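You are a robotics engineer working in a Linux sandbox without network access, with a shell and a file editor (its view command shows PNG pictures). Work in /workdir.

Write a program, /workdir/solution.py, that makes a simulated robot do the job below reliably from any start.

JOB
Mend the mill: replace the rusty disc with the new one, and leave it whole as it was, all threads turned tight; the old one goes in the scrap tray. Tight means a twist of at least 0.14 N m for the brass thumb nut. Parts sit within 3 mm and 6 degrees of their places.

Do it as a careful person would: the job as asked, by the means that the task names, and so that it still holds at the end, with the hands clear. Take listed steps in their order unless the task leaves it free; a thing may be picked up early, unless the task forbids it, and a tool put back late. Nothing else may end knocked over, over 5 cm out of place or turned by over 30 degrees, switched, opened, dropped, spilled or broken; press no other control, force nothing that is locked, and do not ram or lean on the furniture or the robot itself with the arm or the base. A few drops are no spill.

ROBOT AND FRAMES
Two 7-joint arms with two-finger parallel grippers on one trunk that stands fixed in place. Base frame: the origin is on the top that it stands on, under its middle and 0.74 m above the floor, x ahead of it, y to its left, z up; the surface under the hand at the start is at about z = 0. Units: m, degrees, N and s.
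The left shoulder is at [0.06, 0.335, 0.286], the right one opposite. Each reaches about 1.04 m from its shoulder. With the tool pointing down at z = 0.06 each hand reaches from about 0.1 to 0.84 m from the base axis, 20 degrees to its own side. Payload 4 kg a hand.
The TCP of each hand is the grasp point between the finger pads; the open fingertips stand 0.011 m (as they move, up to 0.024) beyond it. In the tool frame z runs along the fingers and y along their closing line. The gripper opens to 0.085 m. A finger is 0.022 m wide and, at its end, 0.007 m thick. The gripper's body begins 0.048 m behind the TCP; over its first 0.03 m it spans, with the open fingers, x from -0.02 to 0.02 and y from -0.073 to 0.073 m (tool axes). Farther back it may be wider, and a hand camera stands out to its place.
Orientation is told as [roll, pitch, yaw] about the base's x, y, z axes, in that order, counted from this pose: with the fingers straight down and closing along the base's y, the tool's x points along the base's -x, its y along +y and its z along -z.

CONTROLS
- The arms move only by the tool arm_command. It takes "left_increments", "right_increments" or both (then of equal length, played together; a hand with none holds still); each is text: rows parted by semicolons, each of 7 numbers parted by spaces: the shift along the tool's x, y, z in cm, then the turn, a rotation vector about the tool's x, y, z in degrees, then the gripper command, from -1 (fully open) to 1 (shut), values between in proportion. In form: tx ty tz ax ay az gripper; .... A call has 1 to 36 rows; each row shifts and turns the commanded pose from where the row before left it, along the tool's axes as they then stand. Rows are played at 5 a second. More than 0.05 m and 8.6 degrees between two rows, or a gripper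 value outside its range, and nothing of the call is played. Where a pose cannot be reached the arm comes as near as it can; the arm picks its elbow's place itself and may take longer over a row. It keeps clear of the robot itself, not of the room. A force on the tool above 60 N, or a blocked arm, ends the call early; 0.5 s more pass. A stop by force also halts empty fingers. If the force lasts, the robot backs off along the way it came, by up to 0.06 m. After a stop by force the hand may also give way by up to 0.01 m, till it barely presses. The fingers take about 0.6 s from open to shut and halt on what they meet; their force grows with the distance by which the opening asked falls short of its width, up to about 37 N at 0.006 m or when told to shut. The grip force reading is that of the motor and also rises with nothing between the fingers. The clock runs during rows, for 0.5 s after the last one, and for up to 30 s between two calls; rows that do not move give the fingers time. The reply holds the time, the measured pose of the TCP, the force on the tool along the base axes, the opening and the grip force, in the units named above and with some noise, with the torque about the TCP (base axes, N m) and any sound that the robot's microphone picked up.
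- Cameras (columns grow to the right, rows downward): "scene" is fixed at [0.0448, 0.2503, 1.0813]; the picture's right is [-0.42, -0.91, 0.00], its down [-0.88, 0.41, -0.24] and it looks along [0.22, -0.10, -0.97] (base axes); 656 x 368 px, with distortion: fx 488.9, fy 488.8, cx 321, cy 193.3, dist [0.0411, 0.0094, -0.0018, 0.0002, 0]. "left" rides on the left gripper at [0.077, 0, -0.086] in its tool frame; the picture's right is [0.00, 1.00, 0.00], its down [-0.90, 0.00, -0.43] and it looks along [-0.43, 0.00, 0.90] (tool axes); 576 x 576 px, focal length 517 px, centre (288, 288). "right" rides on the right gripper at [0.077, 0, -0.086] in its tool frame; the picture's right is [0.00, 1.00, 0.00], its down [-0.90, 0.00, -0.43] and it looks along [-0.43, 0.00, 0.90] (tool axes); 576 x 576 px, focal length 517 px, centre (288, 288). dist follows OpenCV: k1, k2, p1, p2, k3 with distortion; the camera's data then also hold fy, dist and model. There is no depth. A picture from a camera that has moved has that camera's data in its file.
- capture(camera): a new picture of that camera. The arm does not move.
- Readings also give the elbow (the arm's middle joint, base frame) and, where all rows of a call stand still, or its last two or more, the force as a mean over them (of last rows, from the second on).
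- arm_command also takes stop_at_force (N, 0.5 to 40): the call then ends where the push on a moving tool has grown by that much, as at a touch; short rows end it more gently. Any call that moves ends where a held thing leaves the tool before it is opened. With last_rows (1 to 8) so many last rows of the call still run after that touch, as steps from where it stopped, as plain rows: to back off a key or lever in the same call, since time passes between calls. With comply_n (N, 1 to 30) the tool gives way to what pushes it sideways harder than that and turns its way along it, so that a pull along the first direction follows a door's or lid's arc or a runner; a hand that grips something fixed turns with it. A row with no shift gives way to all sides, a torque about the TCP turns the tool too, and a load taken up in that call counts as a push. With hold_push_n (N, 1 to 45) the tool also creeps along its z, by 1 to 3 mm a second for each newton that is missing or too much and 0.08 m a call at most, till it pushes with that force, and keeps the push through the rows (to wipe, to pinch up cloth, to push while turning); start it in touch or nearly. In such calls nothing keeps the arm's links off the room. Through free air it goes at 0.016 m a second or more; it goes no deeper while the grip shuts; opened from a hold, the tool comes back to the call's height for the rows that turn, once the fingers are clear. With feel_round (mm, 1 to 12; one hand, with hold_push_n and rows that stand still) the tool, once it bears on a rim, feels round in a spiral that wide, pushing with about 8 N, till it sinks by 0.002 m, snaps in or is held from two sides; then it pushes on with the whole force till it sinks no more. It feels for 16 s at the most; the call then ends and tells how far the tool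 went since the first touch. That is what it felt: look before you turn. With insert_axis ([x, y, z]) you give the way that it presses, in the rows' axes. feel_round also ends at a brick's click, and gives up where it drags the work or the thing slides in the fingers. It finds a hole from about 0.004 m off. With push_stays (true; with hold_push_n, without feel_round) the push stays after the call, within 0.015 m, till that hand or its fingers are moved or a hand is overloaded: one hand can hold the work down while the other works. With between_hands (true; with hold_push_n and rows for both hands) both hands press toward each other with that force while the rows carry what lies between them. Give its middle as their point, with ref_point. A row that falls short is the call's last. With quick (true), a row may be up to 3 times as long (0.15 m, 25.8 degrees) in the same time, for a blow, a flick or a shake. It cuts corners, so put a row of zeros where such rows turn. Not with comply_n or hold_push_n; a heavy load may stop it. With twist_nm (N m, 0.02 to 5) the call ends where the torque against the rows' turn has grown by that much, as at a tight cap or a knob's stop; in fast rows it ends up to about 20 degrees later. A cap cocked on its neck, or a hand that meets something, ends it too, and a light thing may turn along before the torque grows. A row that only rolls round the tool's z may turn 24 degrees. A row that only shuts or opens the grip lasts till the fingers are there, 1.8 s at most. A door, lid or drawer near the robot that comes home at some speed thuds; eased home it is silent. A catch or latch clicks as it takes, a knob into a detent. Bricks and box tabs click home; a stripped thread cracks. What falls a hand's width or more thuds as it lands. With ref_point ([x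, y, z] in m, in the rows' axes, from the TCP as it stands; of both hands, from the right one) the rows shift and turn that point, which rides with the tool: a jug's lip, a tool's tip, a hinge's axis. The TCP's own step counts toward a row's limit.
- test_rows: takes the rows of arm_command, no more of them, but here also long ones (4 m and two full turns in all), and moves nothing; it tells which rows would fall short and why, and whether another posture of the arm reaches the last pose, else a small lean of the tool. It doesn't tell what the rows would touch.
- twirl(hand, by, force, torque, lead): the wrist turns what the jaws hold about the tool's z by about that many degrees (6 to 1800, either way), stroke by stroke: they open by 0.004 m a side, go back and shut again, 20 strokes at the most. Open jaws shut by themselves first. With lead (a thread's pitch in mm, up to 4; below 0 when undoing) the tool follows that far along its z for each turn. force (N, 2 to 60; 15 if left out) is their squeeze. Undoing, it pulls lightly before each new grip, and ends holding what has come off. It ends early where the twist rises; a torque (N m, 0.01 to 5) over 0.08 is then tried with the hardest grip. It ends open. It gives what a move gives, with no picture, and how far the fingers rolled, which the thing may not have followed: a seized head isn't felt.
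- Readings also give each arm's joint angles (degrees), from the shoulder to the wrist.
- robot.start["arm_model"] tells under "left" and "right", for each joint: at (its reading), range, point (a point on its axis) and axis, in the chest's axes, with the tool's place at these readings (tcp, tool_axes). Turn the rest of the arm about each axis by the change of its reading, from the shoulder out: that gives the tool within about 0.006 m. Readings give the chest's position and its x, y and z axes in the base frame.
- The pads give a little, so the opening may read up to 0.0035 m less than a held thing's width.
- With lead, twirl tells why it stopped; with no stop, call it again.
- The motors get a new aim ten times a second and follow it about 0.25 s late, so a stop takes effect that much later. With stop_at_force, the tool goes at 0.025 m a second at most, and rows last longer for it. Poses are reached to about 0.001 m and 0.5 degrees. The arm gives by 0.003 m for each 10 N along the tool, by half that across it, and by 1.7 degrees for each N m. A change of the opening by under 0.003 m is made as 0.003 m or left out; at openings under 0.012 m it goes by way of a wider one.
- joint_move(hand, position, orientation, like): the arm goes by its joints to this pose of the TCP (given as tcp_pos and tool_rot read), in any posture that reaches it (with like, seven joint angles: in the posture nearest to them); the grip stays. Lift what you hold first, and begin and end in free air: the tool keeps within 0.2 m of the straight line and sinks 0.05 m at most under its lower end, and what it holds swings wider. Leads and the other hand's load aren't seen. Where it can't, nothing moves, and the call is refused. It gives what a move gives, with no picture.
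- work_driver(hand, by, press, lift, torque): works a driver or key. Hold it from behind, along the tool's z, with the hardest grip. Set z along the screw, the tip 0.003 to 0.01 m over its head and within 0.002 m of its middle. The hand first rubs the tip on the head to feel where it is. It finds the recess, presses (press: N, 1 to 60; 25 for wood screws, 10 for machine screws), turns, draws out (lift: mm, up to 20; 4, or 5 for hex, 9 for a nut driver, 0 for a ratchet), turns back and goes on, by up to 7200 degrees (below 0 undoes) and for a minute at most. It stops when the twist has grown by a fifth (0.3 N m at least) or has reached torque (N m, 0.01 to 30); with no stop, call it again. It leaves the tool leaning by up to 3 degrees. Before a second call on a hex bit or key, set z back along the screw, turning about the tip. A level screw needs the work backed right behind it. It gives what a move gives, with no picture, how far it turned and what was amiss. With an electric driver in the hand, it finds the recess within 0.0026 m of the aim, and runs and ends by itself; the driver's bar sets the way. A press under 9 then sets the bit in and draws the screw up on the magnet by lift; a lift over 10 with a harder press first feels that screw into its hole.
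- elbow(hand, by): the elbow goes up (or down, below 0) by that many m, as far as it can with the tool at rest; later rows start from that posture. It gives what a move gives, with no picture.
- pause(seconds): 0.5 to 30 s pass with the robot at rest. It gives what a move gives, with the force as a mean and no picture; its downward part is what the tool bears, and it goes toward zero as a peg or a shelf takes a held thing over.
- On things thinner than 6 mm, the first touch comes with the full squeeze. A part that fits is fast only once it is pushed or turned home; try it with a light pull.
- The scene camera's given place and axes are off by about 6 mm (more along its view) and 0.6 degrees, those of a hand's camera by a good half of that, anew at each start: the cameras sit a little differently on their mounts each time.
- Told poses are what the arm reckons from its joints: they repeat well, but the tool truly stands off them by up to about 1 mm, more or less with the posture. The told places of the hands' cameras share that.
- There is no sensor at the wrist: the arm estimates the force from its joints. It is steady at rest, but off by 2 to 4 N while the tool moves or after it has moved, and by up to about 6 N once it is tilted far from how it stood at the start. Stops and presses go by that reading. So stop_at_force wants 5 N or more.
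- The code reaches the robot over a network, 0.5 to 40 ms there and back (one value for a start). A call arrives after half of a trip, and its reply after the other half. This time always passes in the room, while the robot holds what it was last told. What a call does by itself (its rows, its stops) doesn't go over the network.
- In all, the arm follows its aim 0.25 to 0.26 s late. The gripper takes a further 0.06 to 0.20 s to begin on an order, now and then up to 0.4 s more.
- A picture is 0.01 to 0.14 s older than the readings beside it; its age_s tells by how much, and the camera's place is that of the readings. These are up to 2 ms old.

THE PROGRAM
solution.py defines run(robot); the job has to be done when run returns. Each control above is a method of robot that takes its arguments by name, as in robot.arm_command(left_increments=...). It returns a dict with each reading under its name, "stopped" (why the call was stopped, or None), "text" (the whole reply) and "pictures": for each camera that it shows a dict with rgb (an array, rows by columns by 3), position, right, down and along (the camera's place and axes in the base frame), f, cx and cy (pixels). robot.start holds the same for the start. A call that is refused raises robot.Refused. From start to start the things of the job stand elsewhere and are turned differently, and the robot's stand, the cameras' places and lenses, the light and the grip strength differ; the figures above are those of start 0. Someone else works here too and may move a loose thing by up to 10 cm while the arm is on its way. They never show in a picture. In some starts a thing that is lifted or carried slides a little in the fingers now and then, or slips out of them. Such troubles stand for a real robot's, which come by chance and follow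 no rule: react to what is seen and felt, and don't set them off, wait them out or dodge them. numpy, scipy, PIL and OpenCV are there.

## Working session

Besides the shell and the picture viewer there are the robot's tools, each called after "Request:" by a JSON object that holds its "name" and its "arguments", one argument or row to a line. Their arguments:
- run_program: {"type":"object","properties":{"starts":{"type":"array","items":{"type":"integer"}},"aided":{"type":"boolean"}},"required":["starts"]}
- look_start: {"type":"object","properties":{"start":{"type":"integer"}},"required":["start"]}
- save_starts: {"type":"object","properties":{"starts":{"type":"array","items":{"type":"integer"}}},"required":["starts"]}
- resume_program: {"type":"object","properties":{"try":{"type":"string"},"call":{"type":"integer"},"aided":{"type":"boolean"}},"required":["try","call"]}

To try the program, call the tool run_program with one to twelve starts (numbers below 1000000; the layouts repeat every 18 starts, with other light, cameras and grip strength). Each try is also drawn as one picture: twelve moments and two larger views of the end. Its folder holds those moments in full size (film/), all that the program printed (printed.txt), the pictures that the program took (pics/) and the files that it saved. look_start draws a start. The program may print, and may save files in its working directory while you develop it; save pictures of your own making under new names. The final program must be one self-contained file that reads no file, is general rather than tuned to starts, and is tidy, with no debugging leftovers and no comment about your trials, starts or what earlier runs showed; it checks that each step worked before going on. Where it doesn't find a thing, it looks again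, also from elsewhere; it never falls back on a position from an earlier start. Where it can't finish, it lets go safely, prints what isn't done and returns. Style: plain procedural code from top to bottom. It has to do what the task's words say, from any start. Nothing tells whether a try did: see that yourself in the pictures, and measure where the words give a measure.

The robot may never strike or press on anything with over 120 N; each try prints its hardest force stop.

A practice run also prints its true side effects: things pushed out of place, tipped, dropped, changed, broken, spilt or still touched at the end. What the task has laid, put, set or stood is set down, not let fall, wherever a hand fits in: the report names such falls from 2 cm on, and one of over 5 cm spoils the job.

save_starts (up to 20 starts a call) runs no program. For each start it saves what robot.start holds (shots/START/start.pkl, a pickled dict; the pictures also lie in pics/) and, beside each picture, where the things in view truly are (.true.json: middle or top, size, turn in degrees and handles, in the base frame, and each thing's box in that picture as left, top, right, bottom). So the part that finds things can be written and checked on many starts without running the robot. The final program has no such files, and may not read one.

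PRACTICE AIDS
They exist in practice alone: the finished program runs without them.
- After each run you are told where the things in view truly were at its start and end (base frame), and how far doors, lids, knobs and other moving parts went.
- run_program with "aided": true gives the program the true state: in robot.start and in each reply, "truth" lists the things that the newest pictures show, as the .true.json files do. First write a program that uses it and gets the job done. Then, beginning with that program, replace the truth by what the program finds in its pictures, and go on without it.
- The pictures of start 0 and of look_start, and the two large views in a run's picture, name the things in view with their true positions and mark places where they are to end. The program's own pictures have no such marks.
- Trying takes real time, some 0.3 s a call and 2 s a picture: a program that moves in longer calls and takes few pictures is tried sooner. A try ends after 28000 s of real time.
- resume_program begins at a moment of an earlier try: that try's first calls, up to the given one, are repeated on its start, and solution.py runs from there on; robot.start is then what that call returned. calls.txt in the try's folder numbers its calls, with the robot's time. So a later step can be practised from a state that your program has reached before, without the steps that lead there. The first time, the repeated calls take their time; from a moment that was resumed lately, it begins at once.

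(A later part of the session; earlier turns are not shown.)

```bash
cd /workdir && cat w/s2.py
```

```text
# ---------------------------------------------------------------- arms

DOWN = pose_of(turn=(0, 180, 0))
SIDE = {'left': 1, 'right': -1}
OPEN, WIDE = 0.042, 0.085
UPPER_ARM, FOREARM, WRIST_TO_TCP = 0.42, 0.314, 0.31

# The round pieces by which a part is gripped: their width, how far the fingertips reach past
# the grip point, and the grip points on their axes, the best one first.
DISC_HOLD = (0.0176, 0.0137, [(0, 0, 0.04), (0, 0, 0.024)])
HOLDS = {'nut': (0.030, 0.006, [(0, 0, 0.0113)]), 'old disc': DISC_HOLD, 'new disc': DISC_HOLD,
         'crank': (0.0254, 0.0107, [(0, 0, 0.042), (0, 0, 0.026)])}

# Where the sheet metal of a fallen part can be pinched; x points away from the edge, z across the sheet.
FACETS = (BLADE[1:] + BLADE[:-1]) / 2 * [0.77, 0.77, 1] * MM
DISC_RIM = pose_of([(-0.04, 0, 0.0014)])
RIMS = {'old disc': DISC_RIM, 'new disc': DISC_RIM,
        'crank': pose_of(FACETS, np.outer(heading(-FACETS), UP)) @ pose_of(turn=-10 * AHEAD)}


def opening_of(hand):
    return STATE['reply'][f'{hand}_grip_width']


def tool_pose(hand):
    turn = Rotation.from_euler('xyz', STATE['reply'][f'{hand}_tool_rot'], degrees=True)
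    return pose_of(STATE['reply'][f'{hand}_tcp_pos'], turn.as_rotvec(degrees=True)) @ DOWN


def load_of(hand):
    """The name of the part in this hand, if there is one."""
    return STATE['load']['name'] if STATE['load'].get('hand') == hand else None


def wrist_of(hand, tools):
    """From the shoulder to the wrist."""
    return tools[..., :3, 3] - WRIST_TO_TCP * tools[..., :3, 2] - STATE['shoulder'][hand]


def posture(hand, tools):
    """The angles that put the tool at these poses with the elbow straight up.

    They are the arm's swing, the bends of shoulder and elbow, and the wrist's twist, bend and roll.
    """
    def corner(a, b, opposite):
        return np.degrees(np.arccos(np.clip((a ** 2 + b ** 2 - opposite ** 2) / (2 * a * b), -1, 1)))

    wrist = wrist_of(hand, tools)
    span, swing = np.linalg.norm(wrist, axis=-1), heading(wrist)
    shoulder = np.degrees(np.arccos(wrist[..., 2] / span)) - corner(UPPER_ARM, span, FOREARM)
    elbow = 180 - corner(UPPER_ARM, FOREARM, span)
    forearm = pose_of(turn=swing[..., None] * UP) @ pose_of(turn=(shoulder + elbow)[..., None] * LEFT)
    rest = np.swapaxes(forearm, -1, -2) @ tools
    return np.array([swing, shoulder, elbow, heading(rest[..., :3, 2]), tilt_of(rest), heading(rest[..., 2, :3])])


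def route(hand, start, goal):
    """25 poses that the tool passes when the joints turn evenly from the start to the goal."""
    swing, shoulder, elbow, twist, bend, roll = np.linspace(posture(hand, start), posture(hand, goal), 25).T
    tools = pose_of(STATE['shoulder'][hand])
    for angle, axis, length in ((swing, UP, 0), (shoulder, LEFT, UPPER_ARM), (elbow, LEFT, FOREARM),
                                (twist, UP, 0), (bend, LEFT, WRIST_TO_TCP), (180 - roll, UP, 0)):
        tools = tools @ pose_of(turn=np.outer(angle, axis)) @ pose_of(length * UP)
    return tools


def pointing_down(hand, position, roll):
    """The upright tool at a position, with the wrist rolled that far from the middle of its range."""
    yaw = heading(position - STATE['shoulder'][hand]) - 180 + roll
    return pose_of(position, yaw * UP) @ DOWN


def way(hand, goals, pace):
    """Poses on straight lines from the hand's aim through the goals, one for each row."""
    poses = [STATE['aim'][hand]]
    for goal in goals:
        shift = (goal - poses[-1])[:3, 3]
        turn = Rotation.from_matrix(goal[:3, :3] @ poses[-1][:3, :3].T).as_rotvec(degrees=True)
        count = int(max(np.linalg.norm(shift) / pace, np.linalg.norm(turn) / 8.4)) + 1
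        shares = np.arange(1, count + 1)[:, None] / count
        poses += list(nudged(poses[-1], shares * shift, shares * turn))
    return poses[1:]


def rows_for(hand, poses):
    """The rows that lead through the poses, and the aim that they end at."""
    aim, rows = STATE['aim'][hand], []
    for pose in poses:
        step = np.linalg.inv(aim) @ pose
        shift = np.round(100 * step[:3, 3], 2)
        turn = np.round(Rotation.from_matrix(step[:3, :3]).as_rotvec(degrees=True), 1)
        aim = aim @ pose_of(shift / 100, turn)
        rows.append(' '.join(f'{v:.3f}' for v in (*shift, *turn, 1 - 2 * STATE['jaws'][hand] / WIDE)))
    return rows, aim


def playable(hand, poses):
    """Asks the robot whether the hand can pass through the poses."""
    try:
        reply = STATE['robot'].test_rows(**{f'{hand}_increments': ';'.join(rows_for(hand, poses)[0])})
    except STATE['robot'].Refused:
        return False
    return 'every row is in reach' in reply['text']


def in_reach(hand, goals):
    """Whether the hand can go down to each of the goals in turn."""
    poses = [STATE['aim'][hand]]
    for goal in goals:
        poses += [*route(hand, poses[-1], raised(goal, 0.18))[6::6], goal, raised(goal, 0.18)]
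    return playable(hand, poses[1:])


def follow(hand, reply, aim):
    """Takes in the reply to a move and tells whether nothing stopped the hand. Notices a lost load."""
    STATE['reply'] = reply
    STATE['aim'][hand] = tool_pose(hand) if reply['stopped'] else aim
    name = load_of(hand)
    if name:
        STATE['at'][name] = tool_pose(hand) @ STATE['load']['held']
        if opening_of(hand) < STATE['load']['width'] - 0.005 or 'left the tool' in (reply['stopped'] or ''):
            STATE['load'] = {}
            raise Trouble(f'the {name} slipped out of the fingers')
    return not reply['stopped']


def play(hand, poses, **guard):
    """Moves through the poses and tells whether nothing stopped the hand."""
    for first in range(0, len(poses), 36):
        rows, aim = rows_for(hand, poses[first:first + 36])
        if not follow(hand, STATE['robot'].arm_command(**{f'{hand}_increments': ';'.join(rows)}, **guard), aim):
            return False
    return True


def set_jaws(hand, opening):
    if opening != STATE['jaws'][hand]:
        STATE['jaws'][hand] = opening
        play(hand, [STATE['aim'][hand]])


def move(hand, goal, pace=0.03, **guard):
    """Moves straight to the goal and comes to rest there; tells whether nothing stopped the hand."""
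    return play(hand, [*way(hand, [goal], pace), goal], **guard)


def check_arrival(hand, goal, unhindered):
    """How far the tool is off the goal, provided that it got there at all."""
    miss = (tool_pose(hand) - goal)[:3, 3]
    askew = Rotation.from_matrix(tool_pose(hand)[:3, :3].T @ goal[:3, :3]).magnitude()
    if not unhindered or np.linalg.norm(miss) > 0.012 or np.degrees(askew) > 6:
        STATE['aim'][hand] = tool_pose(hand)
        STATE['missed'][hand].append(goal)
        raise Trouble(f'the {hand} hand was held up on its way')
    return miss


def arrive(hand, goal, pace=0.03, within=0.003, **guard):
    """Moves straight to the goal and makes sure that the tool is there."""
    miss = check_arrival(hand, goal, move(hand, goal, pace, **guard))
    for _ in range(3):
        if np.linalg.norm(miss) > within:
            STATE['aim'][hand] = nudged(STATE['aim'][hand], 0.7 * miss)
            miss = check_arrival(hand, goal, move(hand, goal))


def swing_to(hand, goal):
    """Goes to the goal by the joints, which keeps the elbow up and so clear of walls and the other arm."""
    side = SIDE[hand]
    joints = np.insert(posture(hand, goal), 2, 0) * [-side, 1, side, 1, side, 1, -side]
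    turn = Rotation.from_matrix((goal @ DOWN)[:3, :3]).as_euler('xyz', degrees=True)
    try:
        reply = STATE['robot'].joint_move(hand=hand, position=goal[:3, 3].tolist(), orientation=turn.tolist(),
                                          like=joints.tolist())
    except STATE['robot'].Refused:
        check_arrival(hand, goal, playable(hand, [goal]) and move(hand, goal))
    else:
        check_arrival(hand, goal, follow(hand, reply, goal))


def creep(hand, goal, within=0.003):
    """Goes to the goal slowly enough to stop at a touch."""
    arrive(hand, goal, 0.005, within, stop_at_force=10)


def raised(pose, level):
    return nudged(pose, UP * max(0.0, level - pose[2, 3]))


def backed_off(tools, distance):
    return tools @ pose_of([0, 0, -distance])


def bare_table():
    """Which cells of the table's grid have been seen bare."""
    return cv2.medianBlur(np.uint8(STATE['bare']), 5)


def obstacles(without=None):
    """Points on all known things, and in mounds that stand for whatever else is not bare table."""
    skins = {name: outward(pose, SHAPES[name]['skin']) for name, pose in STATE['at'].items()}
    cells, unknown = TABLE_GRID[..., :2], np.float32(1 - bare_table())
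    for skin in skins.values():
        unknown *= cKDTree(skin[:, :2]).query(cells, distance_upper_bound=0.04)[0] > 0.04
    # Like the leaflet on its stand, a mound rises away from the mill and is steep on its other sides.
    inwards = STATE['at'].get('mill', np.eye(4))[:2, 3] - cells
    inwards /= np.linalg.norm(inwards, axis=-1, keepdims=True) + 1e-9
    depth = sum(0.01 * sample(unknown, 100 * (cells - cells[0, 0]) + step * inwards) for step in range(15))
    heights = cv2.dilate(1.85 * depth * unknown, np.ones((3, 3), np.uint8))[..., None]
    mounds = np.vstack([(TABLE_GRID + share * heights * UP)[::step, ::step].reshape(-1, 3)
                        for share, step in ((1, 2), (0.7, 3), (0.4, 3))])
    return np.vstack([mounds[mounds[:, 2] > 0.03], *(skin for name, skin in skins.items() if name != without)])


def safe_level(hand, poses):
    """The height of the TCP at which the hand and its load pass over everything along these poses."""
    def cells(points):
        return tuple(np.moveaxis(np.int32(100 * points[..., :2] + 150).clip(0, 299), -1, 0))

    name = load_of(hand)
    body = box_corners(hand_boxes(opening_of(hand))).reshape(-1, 3) + [0, 0, 0.018]
    if name:
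        body = np.vstack([body, outward(STATE['load']['held'], SHAPES[name]['skin'])])
    swept, points, skyline = outward(poses, body), obstacles(without=name), np.full((300, 300), 0.05)
    np.maximum.at(skyline, cells(points), points[:, 2])
    skyline = cv2.dilate(skyline, cv2.getStructuringElement(cv2.MORPH_ELLIPSE, (11, 11)))
    return (skyline[cells(swept)] - swept[..., 2] + poses[:, 2:3, 3]).max() + 0.012


def climb(hand, level):
    """Takes the hand straight up to a height, giving up as much of its lean as the wrist needs."""
    top = raised(STATE['aim'][hand], level)
    axis = towards(heading(top[:3, 2]) + 90)
    tops = nudged(top, turn=np.outer(np.linspace(0, 180 - tilt_of(top), 10), axis))
    creep(hand, tops[(strain(hand, tops) < NO_GO).argmax()])


def cross_over(hand, goal):
    """Takes the hand to, or over, the goal, passing above everything on the way."""
    poses = route(hand, STATE['aim'][hand], goal)
    level = safe_level(hand, poses)
    if STATE['aim'][hand][2, 3] < level - 0.002:
        climb(hand, level)
    poses[-1] = raised(goal, level)
    poses[:, 2, 3] = np.linspace(STATE['aim'][hand][2, 3], poses[-1, 2, 3], len(poses))
    # In short legs the joints keep the tool near that level.
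    lean, length = np.linalg.norm((poses[-1] - poses[0])[:3, 2:], axis=0)
    for leg in np.array_split(poses, int(max(length / 0.25, lean / 0.5)) + 1):
        swing_to(hand, leg[-1])


def other(hand):
    return 'left' if hand == 'right' else 'right'


def parking_spots(hand):
    """Places to park a hand, no farther out than the shoulder or the things: beyond may be a wall."""
    shoulder, side = STATE['shoulder'][hand], SIDE[hand]
    limit = max([side * shoulder[1], *(side * STATE['at'][name][1, 3] + 0.1 for name in STATE['sure'])])
    spots = np.array([shoulder * [1, 1, 0] + 0.3 * towards(side * angle) + 0.38 * UP for angle in range(0, 76, 15)])
    return spots[side * spots[:, 1] <= limit]


def clearances(tools, spots):
    """The level distances of the hand at each tool pose, from fingers to wrist, to each spot."""
    ends = outward(tools, np.outer([0, -WRIST_TO_TCP], UP))
    return np.linalg.norm((ends[..., None, :] - spots)[..., :2], axis=-1).min(-2)


def park(hand, tool):
    """Parks a hand clear of the given pose."""
    spots = parking_spots(hand)
    spot = spots[np.minimum(clearances(tool, spots), 0.28).argmax()]
    if np.linalg.norm(spot - STATE['aim'][hand][:3, 3]) > 0.02:
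        cross_over(hand, pointing_down(hand, spot, 0))


def make_room(hand, tool):
    """Gets the other hand out of the way of this one, which is to go to the given pose."""
    if STATE['working'] != hand or clearances(tool, STATE['aim'][other(hand)][None, :3, 3])[0] < 0.26:
        park(other(hand), tool)
    STATE['working'] = hand


def handover(hand):
    """What speaks against going on with this hand: a change of hands takes time."""
    return 0.5 * (hand != STATE['working'])


# ---------------------------------------------------------------- choosing how to grip

NO_GO = 1000.0


def excess(value, limit, unit):
    return (np.maximum(value - limit, 0) / unit) ** 2


def strain(hand, tools):
    """How awkward each tool pose is for the arm; NO_GO and more where it is out of reach."""
    _, shoulder, _, twist, bend, roll = posture(hand, tools)
    span, lean = np.linalg.norm(wrist_of(hand, tools), axis=-1), 180 - tilt_of(tools)
    tips = outward(tools, np.array([[0, 0, 0], [0.105, 0, -0.1], [0, 0, -0.2]]))
    posts = np.min([np.linalg.norm((tips - post)[..., :2], axis=-1).min(-1)
                    for post in (np.zeros(3), *STATE['shoulder'].values())], axis=0)
    # The forearm must not reach across the front of the other shoulder, nor meet the other hand.
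    across = np.linalg.norm(wrist_of(other(hand), tools)[..., :2], axis=-1)
    room = clearances(tools, parking_spots(other(hand))).max(-1)
    beyond = ((span < 0.248) | (span > 0.728) | (abs(twist) > 100) | (bend > 115) | (abs(roll) > 165)
              | (lean > 66) | (posts < 0.09) | (across < 0.27) | (room < 0.16))
    like_missed = sum(np.linalg.norm((tools - goal) * [1, 1, 1, 3], axis=(-2, -1)) < 0.45
                      for goal in STATE['missed'][hand])
    return (excess(0.3, span, 0.045) + excess(span, 0.66, 0.04) + excess(-5, shoulder, 3.5)
            + excess(abs(twist), 45, 25) + excess(12, bend, 4) + excess(bend, 95, 12)
            + excess(abs(roll), 110, 30) + abs(roll) / 400 + excess(0.17, posts, 0.03) + excess(lean, 0, 30)
            + excess(0.35, across, 0.04) + excess(0.26, room, 0.03) + 3 * like_missed + NO_GO * beyond)


def crowding(tools, points=()):
    """How near the open hand comes to the table and the points on its way in; NO_GO where it touches."""
    boxes, up = hand_boxes(OPEN), tools[..., 2, :3]
    boxes[-2:] += np.array([[-0.005], [0.005]])
    gaps = tools[..., 2, 3] + (up @ boxes.mean(1).T - abs(up) @ np.ptp(boxes, axis=1).T / 2).min(-1)
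    if len(points):
        along = outward(tools, np.outer([-0.03, -0.17, -0.31], UP)).reshape(-1, 3)
        points = points[cKDTree(along).query(points, distance_upper_bound=0.15)[0] < 0.15]
    for first in range(0, len(tools) if len(points) else 0, 200):
        some = slice(first, first + 200)
        x, y, z = np.moveaxis(inward(tools[some], points).astype(np.float32), -1, 0)
        for low, high in boxes.astype(np.float32):
            gap = np.max([low[0] - x, x - high[0], low[1] - y, y - high[1], z - high[2]], axis=0)
            gaps[some] = np.minimum(gaps[some], gap.min(1))
    return excess(0.005, gaps, 0.0015) + NO_GO * (gaps < 0.001)


def grips_of(name):
    """Tool poses in a part's frame that hold it by a round piece, open and shut, and doubts about each."""
    _, bite, points = HOLDS[name]
    spins = np.arange(-180, 180, 15) if name == 'crank' else [0]
    asides = [0, -0.004, 0.004] + [-0.008, 0.008] * (name == 'nut')
    rank, spin, lean, aside, short = combinations(range(len(points)), spins, np.arange(-180, 180, 7.5),
                                                  asides, [0, 0.003])
    shift = np.column_stack([aside, 0 * aside, bite - short - fingertip(OPEN)])
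    grips = (pose_of(np.array(points)[rank], np.outer(spin, UP)) @ pose_of(turn=np.outer(lean, LEFT))
             @ DOWN @ pose_of(shift))
    # Leaning one way, the hand's camera sees the part and its base only from the side.
    sidelong = np.clip((-lean - 15) / 6, 0, 8)
    return grips, grips, (16 * rank + abs(spin) / 60 + np.minimum(abs(lean) / 12, 2.5) + sidelong
                          + (aside / 0.004) ** 4 + short / 0.002)


def pinches_of(name):
    """Tool poses that straddle a part's sheet metal, the same once it lies flat in the pads, and doubts."""
    rim, slant, skew, flip = combinations(range(len(RIMS[name])), range(-100, 101, 25), range(-45, 46, 15), [90, -90])
    grips, flat = (RIMS[name][rim] @ pose_of(turn=np.outer(slant, UP)) @ pose_of(turn=np.outer(90 + angle, LEFT))
                   @ pose_of(-0.012 * UP, np.outer(flip, UP)) for angle in (skew, 0 * skew))
    return grips, flat, abs(skew) / 15 + abs(slant) / 50


def grip_point(name, held):
    """The grip point at which a part is held; held is the part's pose in the tool frame."""
    return min(HOLDS[name][2], key=lambda point: np.linalg.norm((held @ pose_of(point))[:3, 3] - 0.012 * UP))


def twins(name, pose):
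    """The poses in which a part looks the same as in this one."""
    return pose @ pose_of(turn=np.outer([0] if name == 'crank' else np.arange(0, 360, 15), UP))


def places(name, base):
    """The poses in which a part can be set down on a base or on the table, and how unwelcome each is."""
    if base != 'table':
        yaws = [STATE['crank yaw']] if (name, base) == ('crank', 'mill') else np.arange(0, 360, 15)
        return STATE['at'][base] @ pose_of(SEATS[name][base] * UP, np.outer(yaws, UP)), np.zeros(len(yaws))
    skin, spots, points = SHAPES[name]['skin'], TABLE_GRID[::4, ::4].reshape(-1, 3), obstacles(without=name)
    room = np.minimum(0.01 * cv2.distanceTransform(bare_table(), cv2.DIST_L2, 5)[::4, ::4].ravel(),
                      cKDTree(points[:, :2]).query(spots[:, :2])[0]) - np.linalg.norm(skin[:, :2], axis=1).max()
    dislike = (np.linalg.norm((spots - STATE['at'][name][:3, 3])[:, :2], axis=1) / 0.15
               + excess(0.09, room, 0.02) + NO_GO * (room < 0.025))
    spot, yaw = combinations(np.argsort(dislike)[:50], np.arange(0, 360, 30))
    flat, options = pose_of(spots[spot], np.outer(yaw, UP)), []
    # A part that has landed upside down is righted in stages, with a new grip after each.
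    tilts = [0, 30, 45, 60] + {'nut': [90, 105, 180], 'crank': [135]}.get(name, [])
    spin = 180 - heading(STATE['at'][name][2, :3]) if name == 'crank' else 0
    home = STATE['at']['tray' if name == 'old disc' else 'mill'][:3, 3] + 0.1 * UP
    onward = {hand: min(strain(hand, pointing_down(hand, home, 0)), 30) for hand in SIDE}
    for tilt in {*tilts, *np.negative(tilts)}:
        turn = pose_of(turn=tilt * LEFT) @ pose_of(turn=spin * UP)
        lean = np.sign(tilt) * 40 * (abs(tilt) > 60)
        regrips = nudged(flat, 0.04 * UP) @ pose_of(turn=lean * LEFT) @ DOWN
        costs = dislike[spot] + abs(tilt) / 2 + np.min([strain(hand, regrips @ flip) + onward[hand] for hand in SIDE
                                                       for flip in pose_of(turn=[0 * UP, 180 * UP])], axis=0)
        if lean:
            costs += crowding(nudged(regrips, 0.02 * UP), points)
        best = np.argsort(costs)[:130]
        options.append((nudged(flat[best] @ turn, -outward(turn, skin)[:, 2].min() * UP), costs[best]))
    return [np.concatenate(column) for column in zip(*options)]


def easiest(hand, poses, dislike, grips, points):
    """For each grip the pose of the part that suits the hand best, and what that costs."""
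    if len(grips) * len(poses) > 50000:
        halves = [easiest(hand, poses, dislike, some, points) for some in np.array_split(grips, 2)]
        return [np.concatenate(column) for column in zip(*halves)]
    tools = poses[None] @ grips[:, None]
    costs = strain(hand, tools) + dislike + NO_GO * (strain(hand, backed_off(tools, 0.08)) >= NO_GO)
    # Only the best poses, and a thinning choice of the others, are checked against the points.
    ranks = np.arange(min(len(poses), 60))
    ranks += ranks ** 4 * (len(poses) - len(ranks)) // 60 ** 4
    order = np.argsort(costs + crowding(tools), axis=1)[:, ranks]
    rows = np.arange(len(grips))[:, None]
    tools, costs = tools[rows, order], costs[rows, order]
    if (costs < NO_GO).any():
        costs[costs < NO_GO] += crowding(tools[costs < NO_GO], points)
    return poses[order[rows[:, 0], costs.argmin(1)]], costs.min(1)


def refuge(name, base):
    """Where a part can be put down to be gripped anew on its way to the base."""
    if name == 'crank':
        return 'rest' if base == 'mill' else 'mill'
    return 'table'


def plans_for(hand, name, stop, pinch, limit):
    """The best ways for a hand to take a part to a stop, as far as picking it up costs less than the limit."""
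    grips, holds, doubts = pinches_of(name) if pinch else grips_of(name)
    starts, costs = easiest(hand, twins(name, STATE['at'][name]), 0.0, grips, obstacles())
    able = costs + doubts < limit
    if not able.any():
        return []
    ends, more = easiest(hand, *places(name, stop), holds[able], obstacles(without=name))
    ways = zip((costs + doubts)[able] + more + handover(hand), starts[able], grips[able], holds[able], ends)
    return [{'cost': cost, 'hand': hand, 'stop': stop, 'pinch': pinch, 'start': start, 'grip': grip, 'hold': hold,
             'end': end} for cost, start, grip, hold, end in sorted(ways, key=lambda way: way[0])[:12]]


def plan_move(name, base):
    """Chooses a hand and a grip that get the part to the base, or else to a stop on the way there."""
    options = [(base, False, 0), (refuge(name, base), False, 20), ('table', False, 40)]
    plans = []
    for stop, pinch, detour in options + [('table', True, 38)] * (name in RIMS):
        for hand in SIDE:
            limit = min([NO_GO] + [plan['cost'] + 15 for plan in plans]) - detour
            if limit > 0:
                plans += [dict(plan, cost=plan['cost'] + detour) for plan in plans_for(hand, name, stop, pinch, limit)]
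    for plan in sorted(plans, key=lambda plan: plan['cost']):
        if plan['cost'] < NO_GO:
            tools = [plan['start'] @ plan['grip'], plan['end'] @ plan['hold']]
            make_room(plan['hand'], tools[0])
            if in_reach(plan['hand'], tools):
                STATE['at'][name] = plan['start']
                return plan
    raise Trouble(f'the fingers cannot get at the {name}')
```

```bash
cd /workdir && cat w/s3.py
```

```text
# ---------------------------------------------------------------- finding things

# How high a part's origin lies when it sits on a base. The nut's is where its thread begins.
SEATS = {'nut': {'mill': 0.114}, 'crank': {'mill': 0.055, 'rest': 0.015},
         'old disc': {'mill': 0.05, 'tray': 0.004}, 'new disc': {'mill': 0.05}}
NUT_TIGHT = 0.107
BOWL = [(0, 0.05, 0.08, 0.065), (0, 0.08, 0.105, 0.088)]
FOUND = 0.55


def look(camera):
    """A new view. A part in that hand is measured anew and then masked like the fingers."""
    view = make_view(camera, STATE['robot'].capture(camera=camera)['pictures'][camera])
    name = load_of(camera)
    if name:
        measure_load(view, name)
        blank_out(view, outward(STATE['at'][name], SHAPES[name]['skin']))
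    pixels = project(view, TABLE_GRID)
    tint = sample(cv2.blur(view['tint'], (5, 5)), pixels)
    STATE['bare'] |= (abs(tint) < 0.1).all(-1) & (sample(view['free'], pixels) > 0.9)
    return view


def measure_load(view, name):
    """Finds how the part lies in the fingers; it can slide and pivot only in the plane of the pads."""
    tool, held = tool_pose(view['camera']), STATE['load']['held']
    views = [dict(view, told=np.linalg.inv(tool) @ view['told'], maps={})]
    slack = np.array([0.002, 0.0003, 0.002, 0.3, 1.5 if name == 'nut' else 4, 3 if name == 'crank' else 0.3])
    pose, quality = refine(views, name, held, slack)
    if quality < 0.85:
        jitter = RANDOM.normal(size=(6000, 6)) * slack * [2, 1, 2.5, 1, 2, 2]
        pivot = pose_of(grip_point(name, held))
        trials = nudged(held @ pivot, jitter[:, :3], jitter[:, 3:]) @ np.linalg.inv(pivot)
        other, better = grow(views, name, trials, slack)
        if better > quality + 0.03:
            pose, quality = other, better
    if quality > 0.4:
        STATE['load']['held'] = pose
    STATE['at'][name] = tool @ STATE['load']['held']


def seat_of(name):
    """What a thing sits on properly, if anything."""
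    pose = STATE['at'][name]
    for base, height in SEATS.get(name, {}).items():
        below = height - NUT_TIGHT if name == 'nut' else 0
        if (base in STATE['at'] and apart(pose, STATE['at'][base]) < (0.025 if base == 'tray' else 0.005)
                and -0.003 - below < pose[2, 3] - height < 0.003 and tilt_of(pose) < 7):
            return base
    return 'table' if abs(pose[2, 3]) < 0.003 and tilt_of(pose) < 5 else None


def slack_on(name, seat):
    """How far a thing can be off its expected pose on that seat (m, degrees)."""
    yaw = 5 if name in ('crank', 'rest', 'tray') else 0
    if seat in ('table', 'tray'):
        return [0.005, 0.005, 0.001 if name == 'mill' else 0, 0, 0, yaw]
    if seat and name == 'crank':
        return [0.002, 0.002, 0.001, 2, 2, yaw]
    if seat:
        return [0.0003, 0.0003, 0.003 if name == 'nut' else 0.0003, 0, 0, 0]
    return [0.003, 0.003, 0.003, 4, 4, 4]


def remember(name, pose):
    """Notes a thing's pose; what sits on it goes along. Heights count from the foot of the mill."""
    if name == 'mill':
        pose = nudged(pose, -pose[2, 3] * UP)
    for part in [p for p in SEATS if p in STATE['at'] and seat_of(p) == name]:
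        STATE['at'][part] = pose @ np.linalg.inv(STATE['at'][name]) @ STATE['at'][part]
    STATE['at'][name] = pose


def track(view, name, least=0.45):
    """Measures a thing where it is expected and tells whether it is there."""
    expected, slack = STATE['at'][name], np.array(slack_on(name, seat_of(name)))
    pose, quality = refine([view], name, expected, slack)
    if quality < 0.7:
        jitter = RANDOM.normal(size=(600, 6)) * slack
        trials = nudged(expected, jitter[:, :3], jitter[:, 3:])
        if name == 'crank':
            trials = np.vstack([trials, expected @ pose_of(turn=np.outer(np.arange(0, 360, 3), UP))])
        other, better = search([view], name, trials, slack)
        if better > quality + 0.08:
            pose, quality = other, better
    there = quality > 0.7 or (quality > least and colour_match(view, name, pose[None])[0] > 0.3)
    if there:
        remember(name, pose)
    return there


def in_sight(view, name):
    """Whether enough of a thing would show in a view, past the fingers, their load and the bowl."""
    pose, mill = STATE['at'][name], STATE['at']['mill']
    points, _, _, shown, _ = outline(view, name, pose[None])
    behind = hidden(inward(mill, points), inward(mill, camera_pose(view)[None, :3, 3]), BOWL)
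    return shown.sum() >= 30 and (apart(pose, mill) < 0.085 or behind.mean() < 0.3)


def expect(view, name, least=0.45):
    if not track(view, name, least) and in_sight(view, name):
        STATE['sure'].discard(name)
        raise Trouble(f'the {name} is not where it was')


def grid_round(middle, reach, step, heights=(0.0,)):
    line = np.arange(-reach, reach, step)
    return np.stack(np.meshgrid(middle[0] + line, middle[1] + line, heights), -1).reshape(-1, 3)


def fallen_poses(views, name, middle, reach):
    """Trial poses, turned any way, that put a part where the views show its colour."""
    colour, anchors = next(iter(SHAPES[name]['colours'].items()))
    step = max(SHAPES[name]['grain'], reach / 70)
    points = grid_round(middle, reach, step, np.arange(0.003, 0.15, step)).reshape(-1, 1, 3)
    shows, sees = np.zeros((2, len(points)))
    for view in views:
        for some in np.array_split(np.arange(len(points)), len(points) // 30000 + 1):
            pixels = project(view, points[some])
            shows[some] += sample(coarse_maps(view, name, 1)[1][colour], pixels)[:, 0]
            sees[some] += sample(view['free'], pixels)[:, 0]
    odds = (shows > np.maximum(0.6 * sees, 0.5 * len(views))) * shows ** 6
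    if not odds.any():
        return np.zeros((0, 4, 4))
    count = 150000
    turns = Rotation.from_quat(RANDOM.normal(size=(count, 4))).as_rotvec(degrees=True)
    # Most parts end up nearly upright or upside down.
    turns[::3, :2] *= 0.2
    poses = pose_of(RANDOM.choice(points[:, 0], count, p=odds / odds.sum()), turns)
    poses[::2] = poses[::2] @ DOWN
    poses = poses @ pose_of(-RANDOM.choice(anchors, count))
    lowest = (poses[:, 2, :3] @ SHAPES[name]['skin'][::7].T).min(1) + poses[:, 2, 3]
    in_mill = np.linalg.norm(poses[:, :2, 3] - STATE['at']['mill'][:2, 3], axis=1) < 0.15
    return poses[(lowest > -0.006) & ((lowest < 0.02) | in_mill)]


def pierces_bowl(name, pose):
    points = inward(STATE['at']['mill'], outward(pose, SHAPES[name]['skin']))
    heights = points[np.linalg.norm(points[:, :2], axis=1) < 0.045, 2]
    return (heights < 0.03).any() and (heights > 0.048).any()


def search_in_view(views, name, poses, slack):
    """Like search, but a fit counts for less where the views miss most of the thing."""
    pose, quality = search(views, name, poses, slack)
    if quality:
        seen = np.mean([sample(view['free'], outline(view, name, pose[None])[1]) for view in views])
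        quality *= min(2 * seen, 1)
    return pose, quality


def find(views, name, middle, reach):
    """The best fit of a thing near a place: on one of its seats, standing on the table or fallen."""
    spots = grid_round(middle, reach, SHAPES[name]['grain'])
    turned = slack_on(name, 'table')[5] > 0
    trials = {'table': pose_of(spots, np.outer(RANDOM.uniform(0, 360 * turned, len(spots)), UP))}
    for base, height in SEATS.get(name, {}).items():
        if base in STATE['at'] and base != 'tray':
            yaw, sink = combinations(range(0, 360 * turned + 1, 3), [0, 0.003, 0.007] if name == 'nut' else [0])
            trials[base] = STATE['at'][base] @ pose_of(np.outer(height - sink, UP), np.outer(yaw, UP))
    fits = []
    for seat, poses in trials.items():
        pose, quality = search_in_view(views, name, poses, slack_on(name, seat))
        # Down in the bowl, which mirrors the rust, little more than half of the old disc's outline shows.
        fits.append((pose, quality / (0.6 if (name, seat) == ('old disc', 'mill') else 1)))
    if name in STATE['handled'] and best_of(fits)[1] < 0.75:
        poses = fallen_poses(views, name, middle, reach)
        lie = tilt_of(poses) // 45
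        for kind in np.unique(lie):
            pose, quality = search_in_view(views, name, poses[lie == kind], [0.005] * 3 + [12] * 3)
            if quality and not pierces_bowl(name, pose):
                fits.append((pose, quality - 0.06))
    return best_of(fits)


def viewpoint(hand, spot, distance, roll):
    """A pose from which the hand's camera looks down on a spot, leaning only if that is hard to reach."""
    down = pointing_down(hand, spot * [1, 1, 0], roll)
    axis = towards(heading(spot - STATE['shoulder'][hand]) - 90)
    tools = backed_off(nudged(down, turn=np.outer(np.arange(-30, 50, 5), axis)), distance)
    highest = [raised(tool, 0.24) for tool in tools]
    return tools[(strain(hand, tools) + strain(hand, np.array(highest))).argmin()]


def nearest_hand(spot):
    costs = {hand: np.linalg.norm((spot - STATE['shoulder'][hand])[:2]) + handover(hand)
             + strain(hand, viewpoint(hand, spot, 0.22, 0)) for hand in SIDE}
    return STATE['load'].get('hand') or min(costs, key=costs.get)


def look_round(hand, spot, distance):
    """Three views of a spot from different sides."""
    make_room(hand, viewpoint(hand, spot, distance, 0))
    if not load_of(hand):
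        set_jaws(hand, WIDE)
    views = []
    for roll in np.copysign(110, posture(hand, STATE['aim'][hand])[-1]) * np.array([1, 0, -1]):
        cross_over(hand, viewpoint(hand, spot, distance, roll))
        views.append(look(hand))
    return views


def overviews():
    """Ever more views of the whole table: the fixed camera's, then those of each hand."""
    yield [look('scene')]
    for x, y in ((0.34, 0.3), (0.34, -0.12), (0.55, -0.1)):
        spot = np.array([x, y, 0])
        yield look_round(nearest_hand(spot), spot, 0.36)


def on_table(pose):
    """Whether there is bare table round this place, as there is round anything real."""
    distance = np.linalg.norm(TABLE_GRID - pose[:3, 3] * [1, 1, 0], axis=-1)
    around = STATE['bare'][(distance > 0.1) & (distance < 0.16)]
    return around.sum() > 200


def glimpses(views, name, least):
    """The poses at which a thing seems to show in one of the views, the likeliest first."""
    fits = sorted((find([view], name, (0.5, 0.05), 0.6) for view in views), key=lambda fit: -fit[1])
    return [pose for pose, quality in fits if quality > least and on_table(pose)]


def examine_mill(hand, spot):
    """Measures the mill's axis by its rim and its yaw by its handle; the first time also the camera."""
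    views = look_round(hand, spot, 0.34)
    if hand not in STATE['calibrated']:
        views += look_round(hand, spot, 0.21)
        if not calibrate(views, pose_of(grid_round(spot, 0.12, 0.006, np.arange(-0.012, 0.013, 0.004)))):
            return None, 0.0
        STATE['calibrated'].add(hand)
    pose, quality = find(views, 'mill', spot, 0.15)
    if quality < FOUND:
        return None, 0.0
    trials, slack = nudged(pose, turn=np.outer(np.arange(0, 360, 2), UP)), [0, 0, 0, 0, 0, 5]
    pose, handle = best_of(search([view], 'handle', trials, slack) for view in views)
    return (refine(views, 'handle', pose, slack)[0], quality) if handle > 0.4 else (None, 0.0)


def ready(hand):
    """Sees to it that a hand's camera has been calibrated."""
    if hand not in STATE['calibrated']:
        pose, quality = examine_mill(hand, STATE['at']['mill'][:3, 3])
        if not quality:
            raise Trouble(f'the {hand} hand cannot make out the mill')
        remember('mill', pose)


def examine(name, pose):
    """Looks for a thing from close by round a pose, and once more from right over where it seems to be."""
    for _ in range(3):
        spot = pose[:3, 3]
        hand = nearest_hand(spot)
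        if name == 'mill':
            pose, quality = examine_mill(hand, spot)
        else:
            ready(hand)
            pose, quality = find(look_round(hand, spot, 0.16 + min(spot[2], 0.07)), name, spot, 0.15)
        if quality < 0.2 or apart(pose, pose_of(spot)) < 0.04:
            break
    return pose, quality


def leads(name):
    """Ever more poses at which a thing may be: the last one known, then those at which it seems to show."""
    yield STATE['at'][name]
    for views in overviews():
        yield from glimpses(views, name, 0.35)


def locate(name):
    """Makes sure where a thing is."""
    if name in {'table', *STATE['sure']}:
        return
    for lead in leads(name):
        pose, quality = examine(name, lead)
        if quality > {'crank': 0.35, 'new disc': 0.55}.get(name, 0.4):
            remember(name, pose)
            STATE['sure'].add(name)
            return
    raise Stuck(f'the {name} was not found')


def find_crank():
    """Measures which way the crank points on the mill. The nut and the old disc are on its axis."""
    locate('mill')
    mill = STATE['at']['mill']
    trials = mill @ pose_of(SEATS['crank']['mill'] * UP, np.outer(np.arange(0, 360, 2), UP))
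    views = look_round(nearest_hand(mill[:3, 3]), mill[:3, 3], 0.21)
    crank, quality = search(views, 'crank', trials, slack_on('crank', 'mill'))
    if quality < 0.4:
        raise Trouble('the crank was not found on the mill')
    STATE['crank yaw'] = wrapped(heading(crank[:3, 0]) - heading(mill[:3, 0]))
    STATE['at'].update({'crank': crank, 'nut': nudged(mill, NUT_TIGHT * UP),
                        'old disc': nudged(mill, SEATS['old disc']['mill'] * UP)})
    STATE['sure'].update(['nut', 'crank', 'old disc'])


def survey():
    """Finds everything that the job needs before anything is touched."""
    wanted = ['mill', 'new disc', 'tray', 'rest']
    for views in overviews():
        for name in [name for name in wanted if name not in STATE['at']]:
            for pose in glimpses(views, name, FOUND)[:1]:
                remember(name, pose)
        missing = [name for name in wanted if name not in STATE['at']]
        if not missing:
            return find_crank()
    raise Trouble(f'the {missing[0]} was not found')


# ---------------------------------------------------------------- handling parts

PITCH = 0.00125
HALF_STROKE = 122
TCP_OVER_NUT = 0.029
TWIST = 0.16


def reach_for(hand, name, grip):
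    """Brings the open fingers round a part, looking at it on the way and once they are there."""
    ready(hand)
    make_room(hand, STATE['at'][name] @ grip)
    cross_over(hand, backed_off(STATE['at'][name] @ grip, 0.08))
    set_jaws(hand, OPEN)
    creep(hand, backed_off(STATE['at'][name] @ grip, 0.08))
    view, seat = look(hand), seat_of(name)
    if seat in ('mill', 'rest'):
        expect(view, seat)
    if seat != 'mill' or 'disc' not in name:
        expect(view, name, 0.25)
        creep(hand, STATE['at'][name] @ grip, 0.0015)
        if seat:
            expect(look(hand), name, 0.25)
    creep(hand, STATE['at'][name] @ grip, 0.0015)


def take_hold(hand, name):
    STATE['handled'].add(name)
    set_jaws(hand, HOLDS[name][0] - 0.01)
    if abs(opening_of(hand) - HOLDS[name][0] + 0.001) > 0.004:
        raise Trouble(f'the fingers did not get a proper hold of the {name}')
    # The pads centre the part between them and turn its axis into their plane.
    held = np.linalg.inv(tool_pose(hand)) @ STATE['at'][name]
    pivot = pose_of(grip_point(name, held))
    held = held @ pivot
    held = nudged(held, -held[1, 3] * LEFT, np.degrees(np.cross(held[:3, 2], held[:3, 2] * [1, 0, 1])))
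    STATE['load'] = {'hand': hand, 'name': name, 'held': held @ np.linalg.inv(pivot), 'width': HOLDS[name][0]}


def pull_clear(hand, name):
    """Draws a part out from under the mill's bowl or handle, where lifting it would tip the mill over."""
    part, mill = (outward(STATE['at'][thing], SHAPES[thing]['skin']) for thing in (name, 'mill'))
    if part[:, 2].min() < 0.02:
        roof = cKDTree(mill[mill[:, 2] > 0.05, :2])
        shifts = (length * towards(angle) for length in np.arange(0, 0.5, 0.01) for angle in range(0, 360, 15))
        shift = next(shift for shift in shifts if roof.query((part + shift)[:, :2])[0].min() > 0.012)
        if shift.any():
            creep(hand, nudged(STATE['aim'][hand], shift + 0.004 * UP))


def let_go(hand):
    STATE['load'] = {}
    set_jaws(hand, OPEN)


def over_nut(hand, roll, rise=0.0):
    """The tool's pose for turning the nut on the spindle."""
    position = STATE['at']['mill'][:3, 3] + (STATE['at']['nut'][2, 3] + TCP_OVER_NUT + rise) * UP
    return pointing_down(hand, position, roll)


def reach_for_nut(roll):
    hand = min(SIDE, key=lambda hand: strain(hand, over_nut(hand, 0)) + handover(hand))
    reach_for(hand, 'nut', np.linalg.inv(STATE['at']['nut']) @ over_nut(hand, roll))
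    return hand


def roll_round_nut(hand, roll):
    """Rolls the open fingers round the nut, by way of the middle of the wrist's range."""
    play(hand, way(hand, [over_nut(hand, 0)], 0.03))
    arrive(hand, over_nut(hand, roll))


def watch_nut(hand):
    """Measures anew where the mill stands and how high the nut is on its thread."""
    view = look(hand)
    expect(view, 'mill')
    STATE['at']['nut'] = nudged(STATE['at']['mill'], STATE['at']['nut'][2, 3] * UP)
    expect(view, 'nut', 0.25)
    return STATE['at']['nut'][2, 3]


def first_stroke(hand, loose):
    """Where the fingers first take the nut to undo it, and the poses that lead from there into the stroke."""
    if loose:
        # A nut that has dropped onto the spindle sticks until it has been turned in a little.
        return [over_nut(hand, 90 - HALF_STROKE), over_nut(hand, -HALF_STROKE, -PITCH / 4)]
    # Pressing down keeps the mill from turning along while a tight nut is broken loose.
    return [over_nut(hand, turn - HALF_STROKE, rise) for turn, rise in ((0, 0), (0, -0.003), (30, -0.003))]


def unscrew():
    """Turns the nut off the spindle, stroke by stroke. Returns the hand that then holds it."""
    hand = reach_for_nut(-HALF_STROKE)
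    for stroke in range(16):
        height = watch_nut(hand)
        rise = PITCH * 2 * HALF_STROKE / 360
        near_end = height + rise > SEATS['nut']['mill'] - 0.002 or stroke > 8
        start, *stops = [over_nut(hand, -HALF_STROKE)] if stroke else first_stroke(hand, near_end)
        middle, turned = over_nut(hand, 0, rise / 2), over_nut(hand, HALF_STROKE - 50, rise)
        back, pulled, lifted = (over_nut(hand, HALF_STROKE, rise + pull) for pull in (0, 0.0018, 0.009))
        stops += [middle, turned, pulled, back] if near_end else [middle, back]
        arrive(hand, start, within=0.0015)
        take_hold(hand, 'nut')
        if not play(hand, way(hand, stops, 0.001)):
            raise Trouble('the nut does not turn')
        if near_end and move(hand, lifted, 0.001, stop_at_force=6) and track(look(hand), 'mill'):
            return hand
        move(hand, back, 0.002)
        let_go(hand)
        STATE['at']['nut'] = nudged(STATE['at']['mill'], min(height + rise, SEATS['nut']['mill']) * UP)
        roll_round_nut(hand, -HALF_STROKE)
    raise Trouble('the nut does not come off')


def pick_up(name, base):
    """Takes a part in a grip that suits where it goes next. Returns that base, or a stop on the way."""
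    if name == 'nut' and seat_of('nut') == 'mill':
        unscrew()
        return base
    plan = plan_move(name, base)
    hand = plan['hand']
    reach_for(hand, name, plan['grip'])
    if plan['pinch']:
        set_jaws(hand, 0.0)
        STATE['load'] = {'hand': hand, 'name': name, 'held': np.linalg.inv(plan['hold']), 'width': 0.0}
    else:
        take_hold(hand, name)
    pull_clear(hand, name)
    return plan['stop']


def set_down(base):
    """Sets the part in the hand down on a base, lets go of it and backs off."""
    hand, name = STATE['load']['hand'], STATE['load']['name']
    top = 0.0 if base == 'table' else SHAPES[base]['skin'][:, 2].max()

    def best_place():
        grip = np.linalg.inv(STATE['load']['held'])
        poses, costs = easiest(hand, *places(name, base), grip[None], obstacles(without=name))
        if costs[0] >= NO_GO:
            raise Trouble(f'the {name} cannot be set on the {base} in this grip')
        return poses[0]

    def tool_for(pose):
        return pose @ np.linalg.inv(STATE['load']['held'])

    cross_over(hand, STATE['aim'][hand])
    look(hand)
    place = best_place()
    make_room(hand, tool_for(place))
    cross_over(hand, tool_for(place))
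    for attempt in range(5):
        view = look(hand)
        if base in ('mill', 'rest'):
            before = STATE['at'][base]
            expect(view, base)
            place = STATE['at'][base] @ np.linalg.inv(before) @ place
        aside = towards(120 * attempt) * (0.0012 if attempt > 1 else 0)
        entry = nudged(place, aside + (max(top - place[2, 3], 0) + 0.005) * UP)
        creep(hand, tool_for(entry), 0.0009)
        move(hand, tool_for(nudged(place, aside - 0.004 * UP)), 0.003, stop_at_force=6)
        if STATE['at'][name][2, 3] - place[2, 3] < 0.0022:
            break
        cross_over(hand, tool_for(place))
    else:
        STATE['sure'].discard(base)
        raise Trouble(f'the {name} does not go onto the {base}')
    let_go(hand)
    STATE['at'][name] = place
    creep(hand, backed_off(STATE['aim'][hand], 0.08))
    view = look(hand)
    if base != 'table':
        expect(view, base)
    if not (seat_of(name) and track(view, name)):
        STATE['sure'].discard(name)


def recover(name, trouble):
    """After a mishap: distrusts what may have moved, and backs an empty hand off."""
    print(f'Trying again: {trouble}.')
    hand = STATE['working']
    if hand and not load_of(hand):
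        STATE['sure'] -= {name, 'mill'}
        set_jaws(hand, OPEN)
        if STATE['aim'][hand][2, 3] < 0.17:
            move(hand, backed_off(STATE['aim'][hand], 0.06), 0.005, stop_at_force=10)


def insist(name, step, *details):
    """Does a step on the named thing, and does it anew after a mishap. Returns what the step returns."""
    for _ in range(4):
        try:
            return step(*details)
        except Trouble as trouble:
            recover(name, trouble)
    raise Stuck(f'there is too much trouble with the {name}')


def in_place(name, base):
    """Whether a part sits on the base; on the mill, the crank also has to point as it did."""
    if (name, base) == ('crank', 'mill'):
        yaw = heading(STATE['at'][name][:3, 0]) - heading(STATE['at'][base][:3, 0])
        return seat_of(name) == base and abs(wrapped(yaw - STATE['crank yaw'])) < 3
    return seat_of(name) == base


def bring(name, base):
    """Moves a part onto a base or the table, and sees that it sits there."""
    if (name, base) == ('crank', 'mill'):
        # Only a look from all sides tells whether the mill has been turned meanwhile.
        STATE['sure'].discard('mill')
    stops = []
    for attempt in range(18):
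        try:
            locate('mill')
            if not STATE['load']:
                locate(base)
                locate(name)
                if in_place(name, base):
                    return
                if attempt > 2 and name == 'nut' and 0.015 < apart(STATE['at'][name], STATE['at']['mill']) < 0.07:
                    raise Buried('the nut lies out of reach in the bowl')
                # Where the part will not go at the second try, it is put down for a new grip.
                stop = pick_up(name, base)
                stops = [stop, stop] + [refuge(name, base)] * (stop == base)
            stop = stops.pop(0) if stops else 'table'
            locate(stop)
            set_down(stop)
        except Trouble as trouble:
            recover(name, trouble)
    raise Stuck(f'the {name} could not be put on the {base}')


def run_down(hand):
    """Turns the nut down its thread; tells whether it has come to its seat and withstands the twist there."""
    resists = False
    for _ in range(12):
        reply = STATE['robot'].twirl(hand=hand, by=30 if resists else 360, lead=PITCH / MM, torque=TWIST)
        STATE['reply'] = reply
        STATE['aim'][hand], STATE['jaws'][hand] = tool_pose(hand), opening_of(hand)
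        resisted, resists = resists, 'rose to the torque' in (reply['stopped'] or '')
        set_jaws(hand, OPEN)
        height = watch_nut(hand)
        roll_round_nut(hand, 60)
        if resisted and resists and abs(reply['fingers rolled']) < 8:
            return height < NUT_TIGHT + 0.0015
    return False


def tighten():
    """Screws the nut on and tells whether it has become tight."""
    bring('nut', 'mill')
    hand = reach_for_nut(60)
    tight = run_down(hand)
    if tight:
        # A last turn in the hardest grip, pressing down so that the mill stays put.
        set_jaws(hand, 0.0)
        if not play(hand, way(hand, [over_nut(hand, roll, -0.003) for roll in (60, 50, 40, 40)], 0.001)):
            raise Trouble('the last turn of the nut was cut short')
        set_jaws(hand, OPEN)
        watch_nut(hand)
    creep(hand, backed_off(STATE['aim'][hand], 0.08))
    return tight


def fasten_nut():
    """Turns the nut tight. One that jams or does not take the thread is taken off and started anew."""
    for _ in range(3):
        if insist('nut', tighten):
            return
        bring('nut', 'table')
    raise Stuck('the nut does not get tight')


def withdraw():
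    """Puts what is still held on the table, or else lowers it until it rests, and takes the hand clear."""
    hand = STATE['working']
    try:
        if load_of(hand):
            set_down('table')
    except Trouble:
        if load_of(hand):
            move(hand, nudged(STATE['aim'][hand], -STATE['aim'][hand][2, 3] * UP), 0.005, stop_at_force=6)
    let_go(hand)
    park(hand, STATE['aim'][other(hand)])


# ---------------------------------------------------------------- the job

MOVES = [('nut', 'table'), ('crank', 'rest'), ('old disc', 'tray'),
         ('new disc', 'mill'), ('crank', 'mill'), ('nut', 'mill')]


def begin(robot):
    start = robot.start
    STATE.update({'robot': robot, 'reply': start, 'at': {}, 'sure': set(), 'load': {}, 'working': None,
                  'calibrated': set(), 'handled': set(), 'missed': {hand: [] for hand in SIDE},
                  'table tint': {}, 'bare': np.zeros(TABLE_GRID.shape[:2], bool),
                  'mount': {camera: np.eye(4) for camera in ('scene', *SIDE)}})
    STATE['aim'] = {hand: tool_pose(hand) for hand in SIDE}
    STATE['jaws'] = {hand: min(opening_of(hand), WIDE) for hand in SIDE}
    STATE['shoulder'] = {hand: np.add(start['chest position'], start['arm_model'][hand]['point'][1])
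                         for hand in SIDE}


def unbury():
    """Takes the topmost part out of the mill to get at a nut that has fallen in."""
    STATE['sure'].discard('nut')
    for name, base in (('crank', 'rest'), ('old disc', 'tray'), ('new disc', 'table')):
        if seat_of(name) == 'mill':
            return bring(name, base)
    raise Stuck('the nut cannot be got out of the bowl')


def run(robot):
    begin(robot)
    done = 0
    try:
        insist('mill', survey)
        while done < len(MOVES):
            try:
                bring(*MOVES[done])
                if done == len(MOVES) - 1:
                    fasten_nut()
                done += 1
            except Buried:
                done = 0
                unbury()
        print('The mill is mended.')
    except (Stuck, robot.Refused) as reason:
        undone = [f'{name} to the {base}' for name, base in MOVES[done:]] + ['nut turned tight']
        print(f'Stopped: {reason}. Not done: {", ".join(undone)}.')
    if STATE['working']:
        try:
            insist('mill', withdraw)
        except (Stuck, robot.Refused):
            print(f'The {STATE["working"]} hand could not be taken clear.')
```

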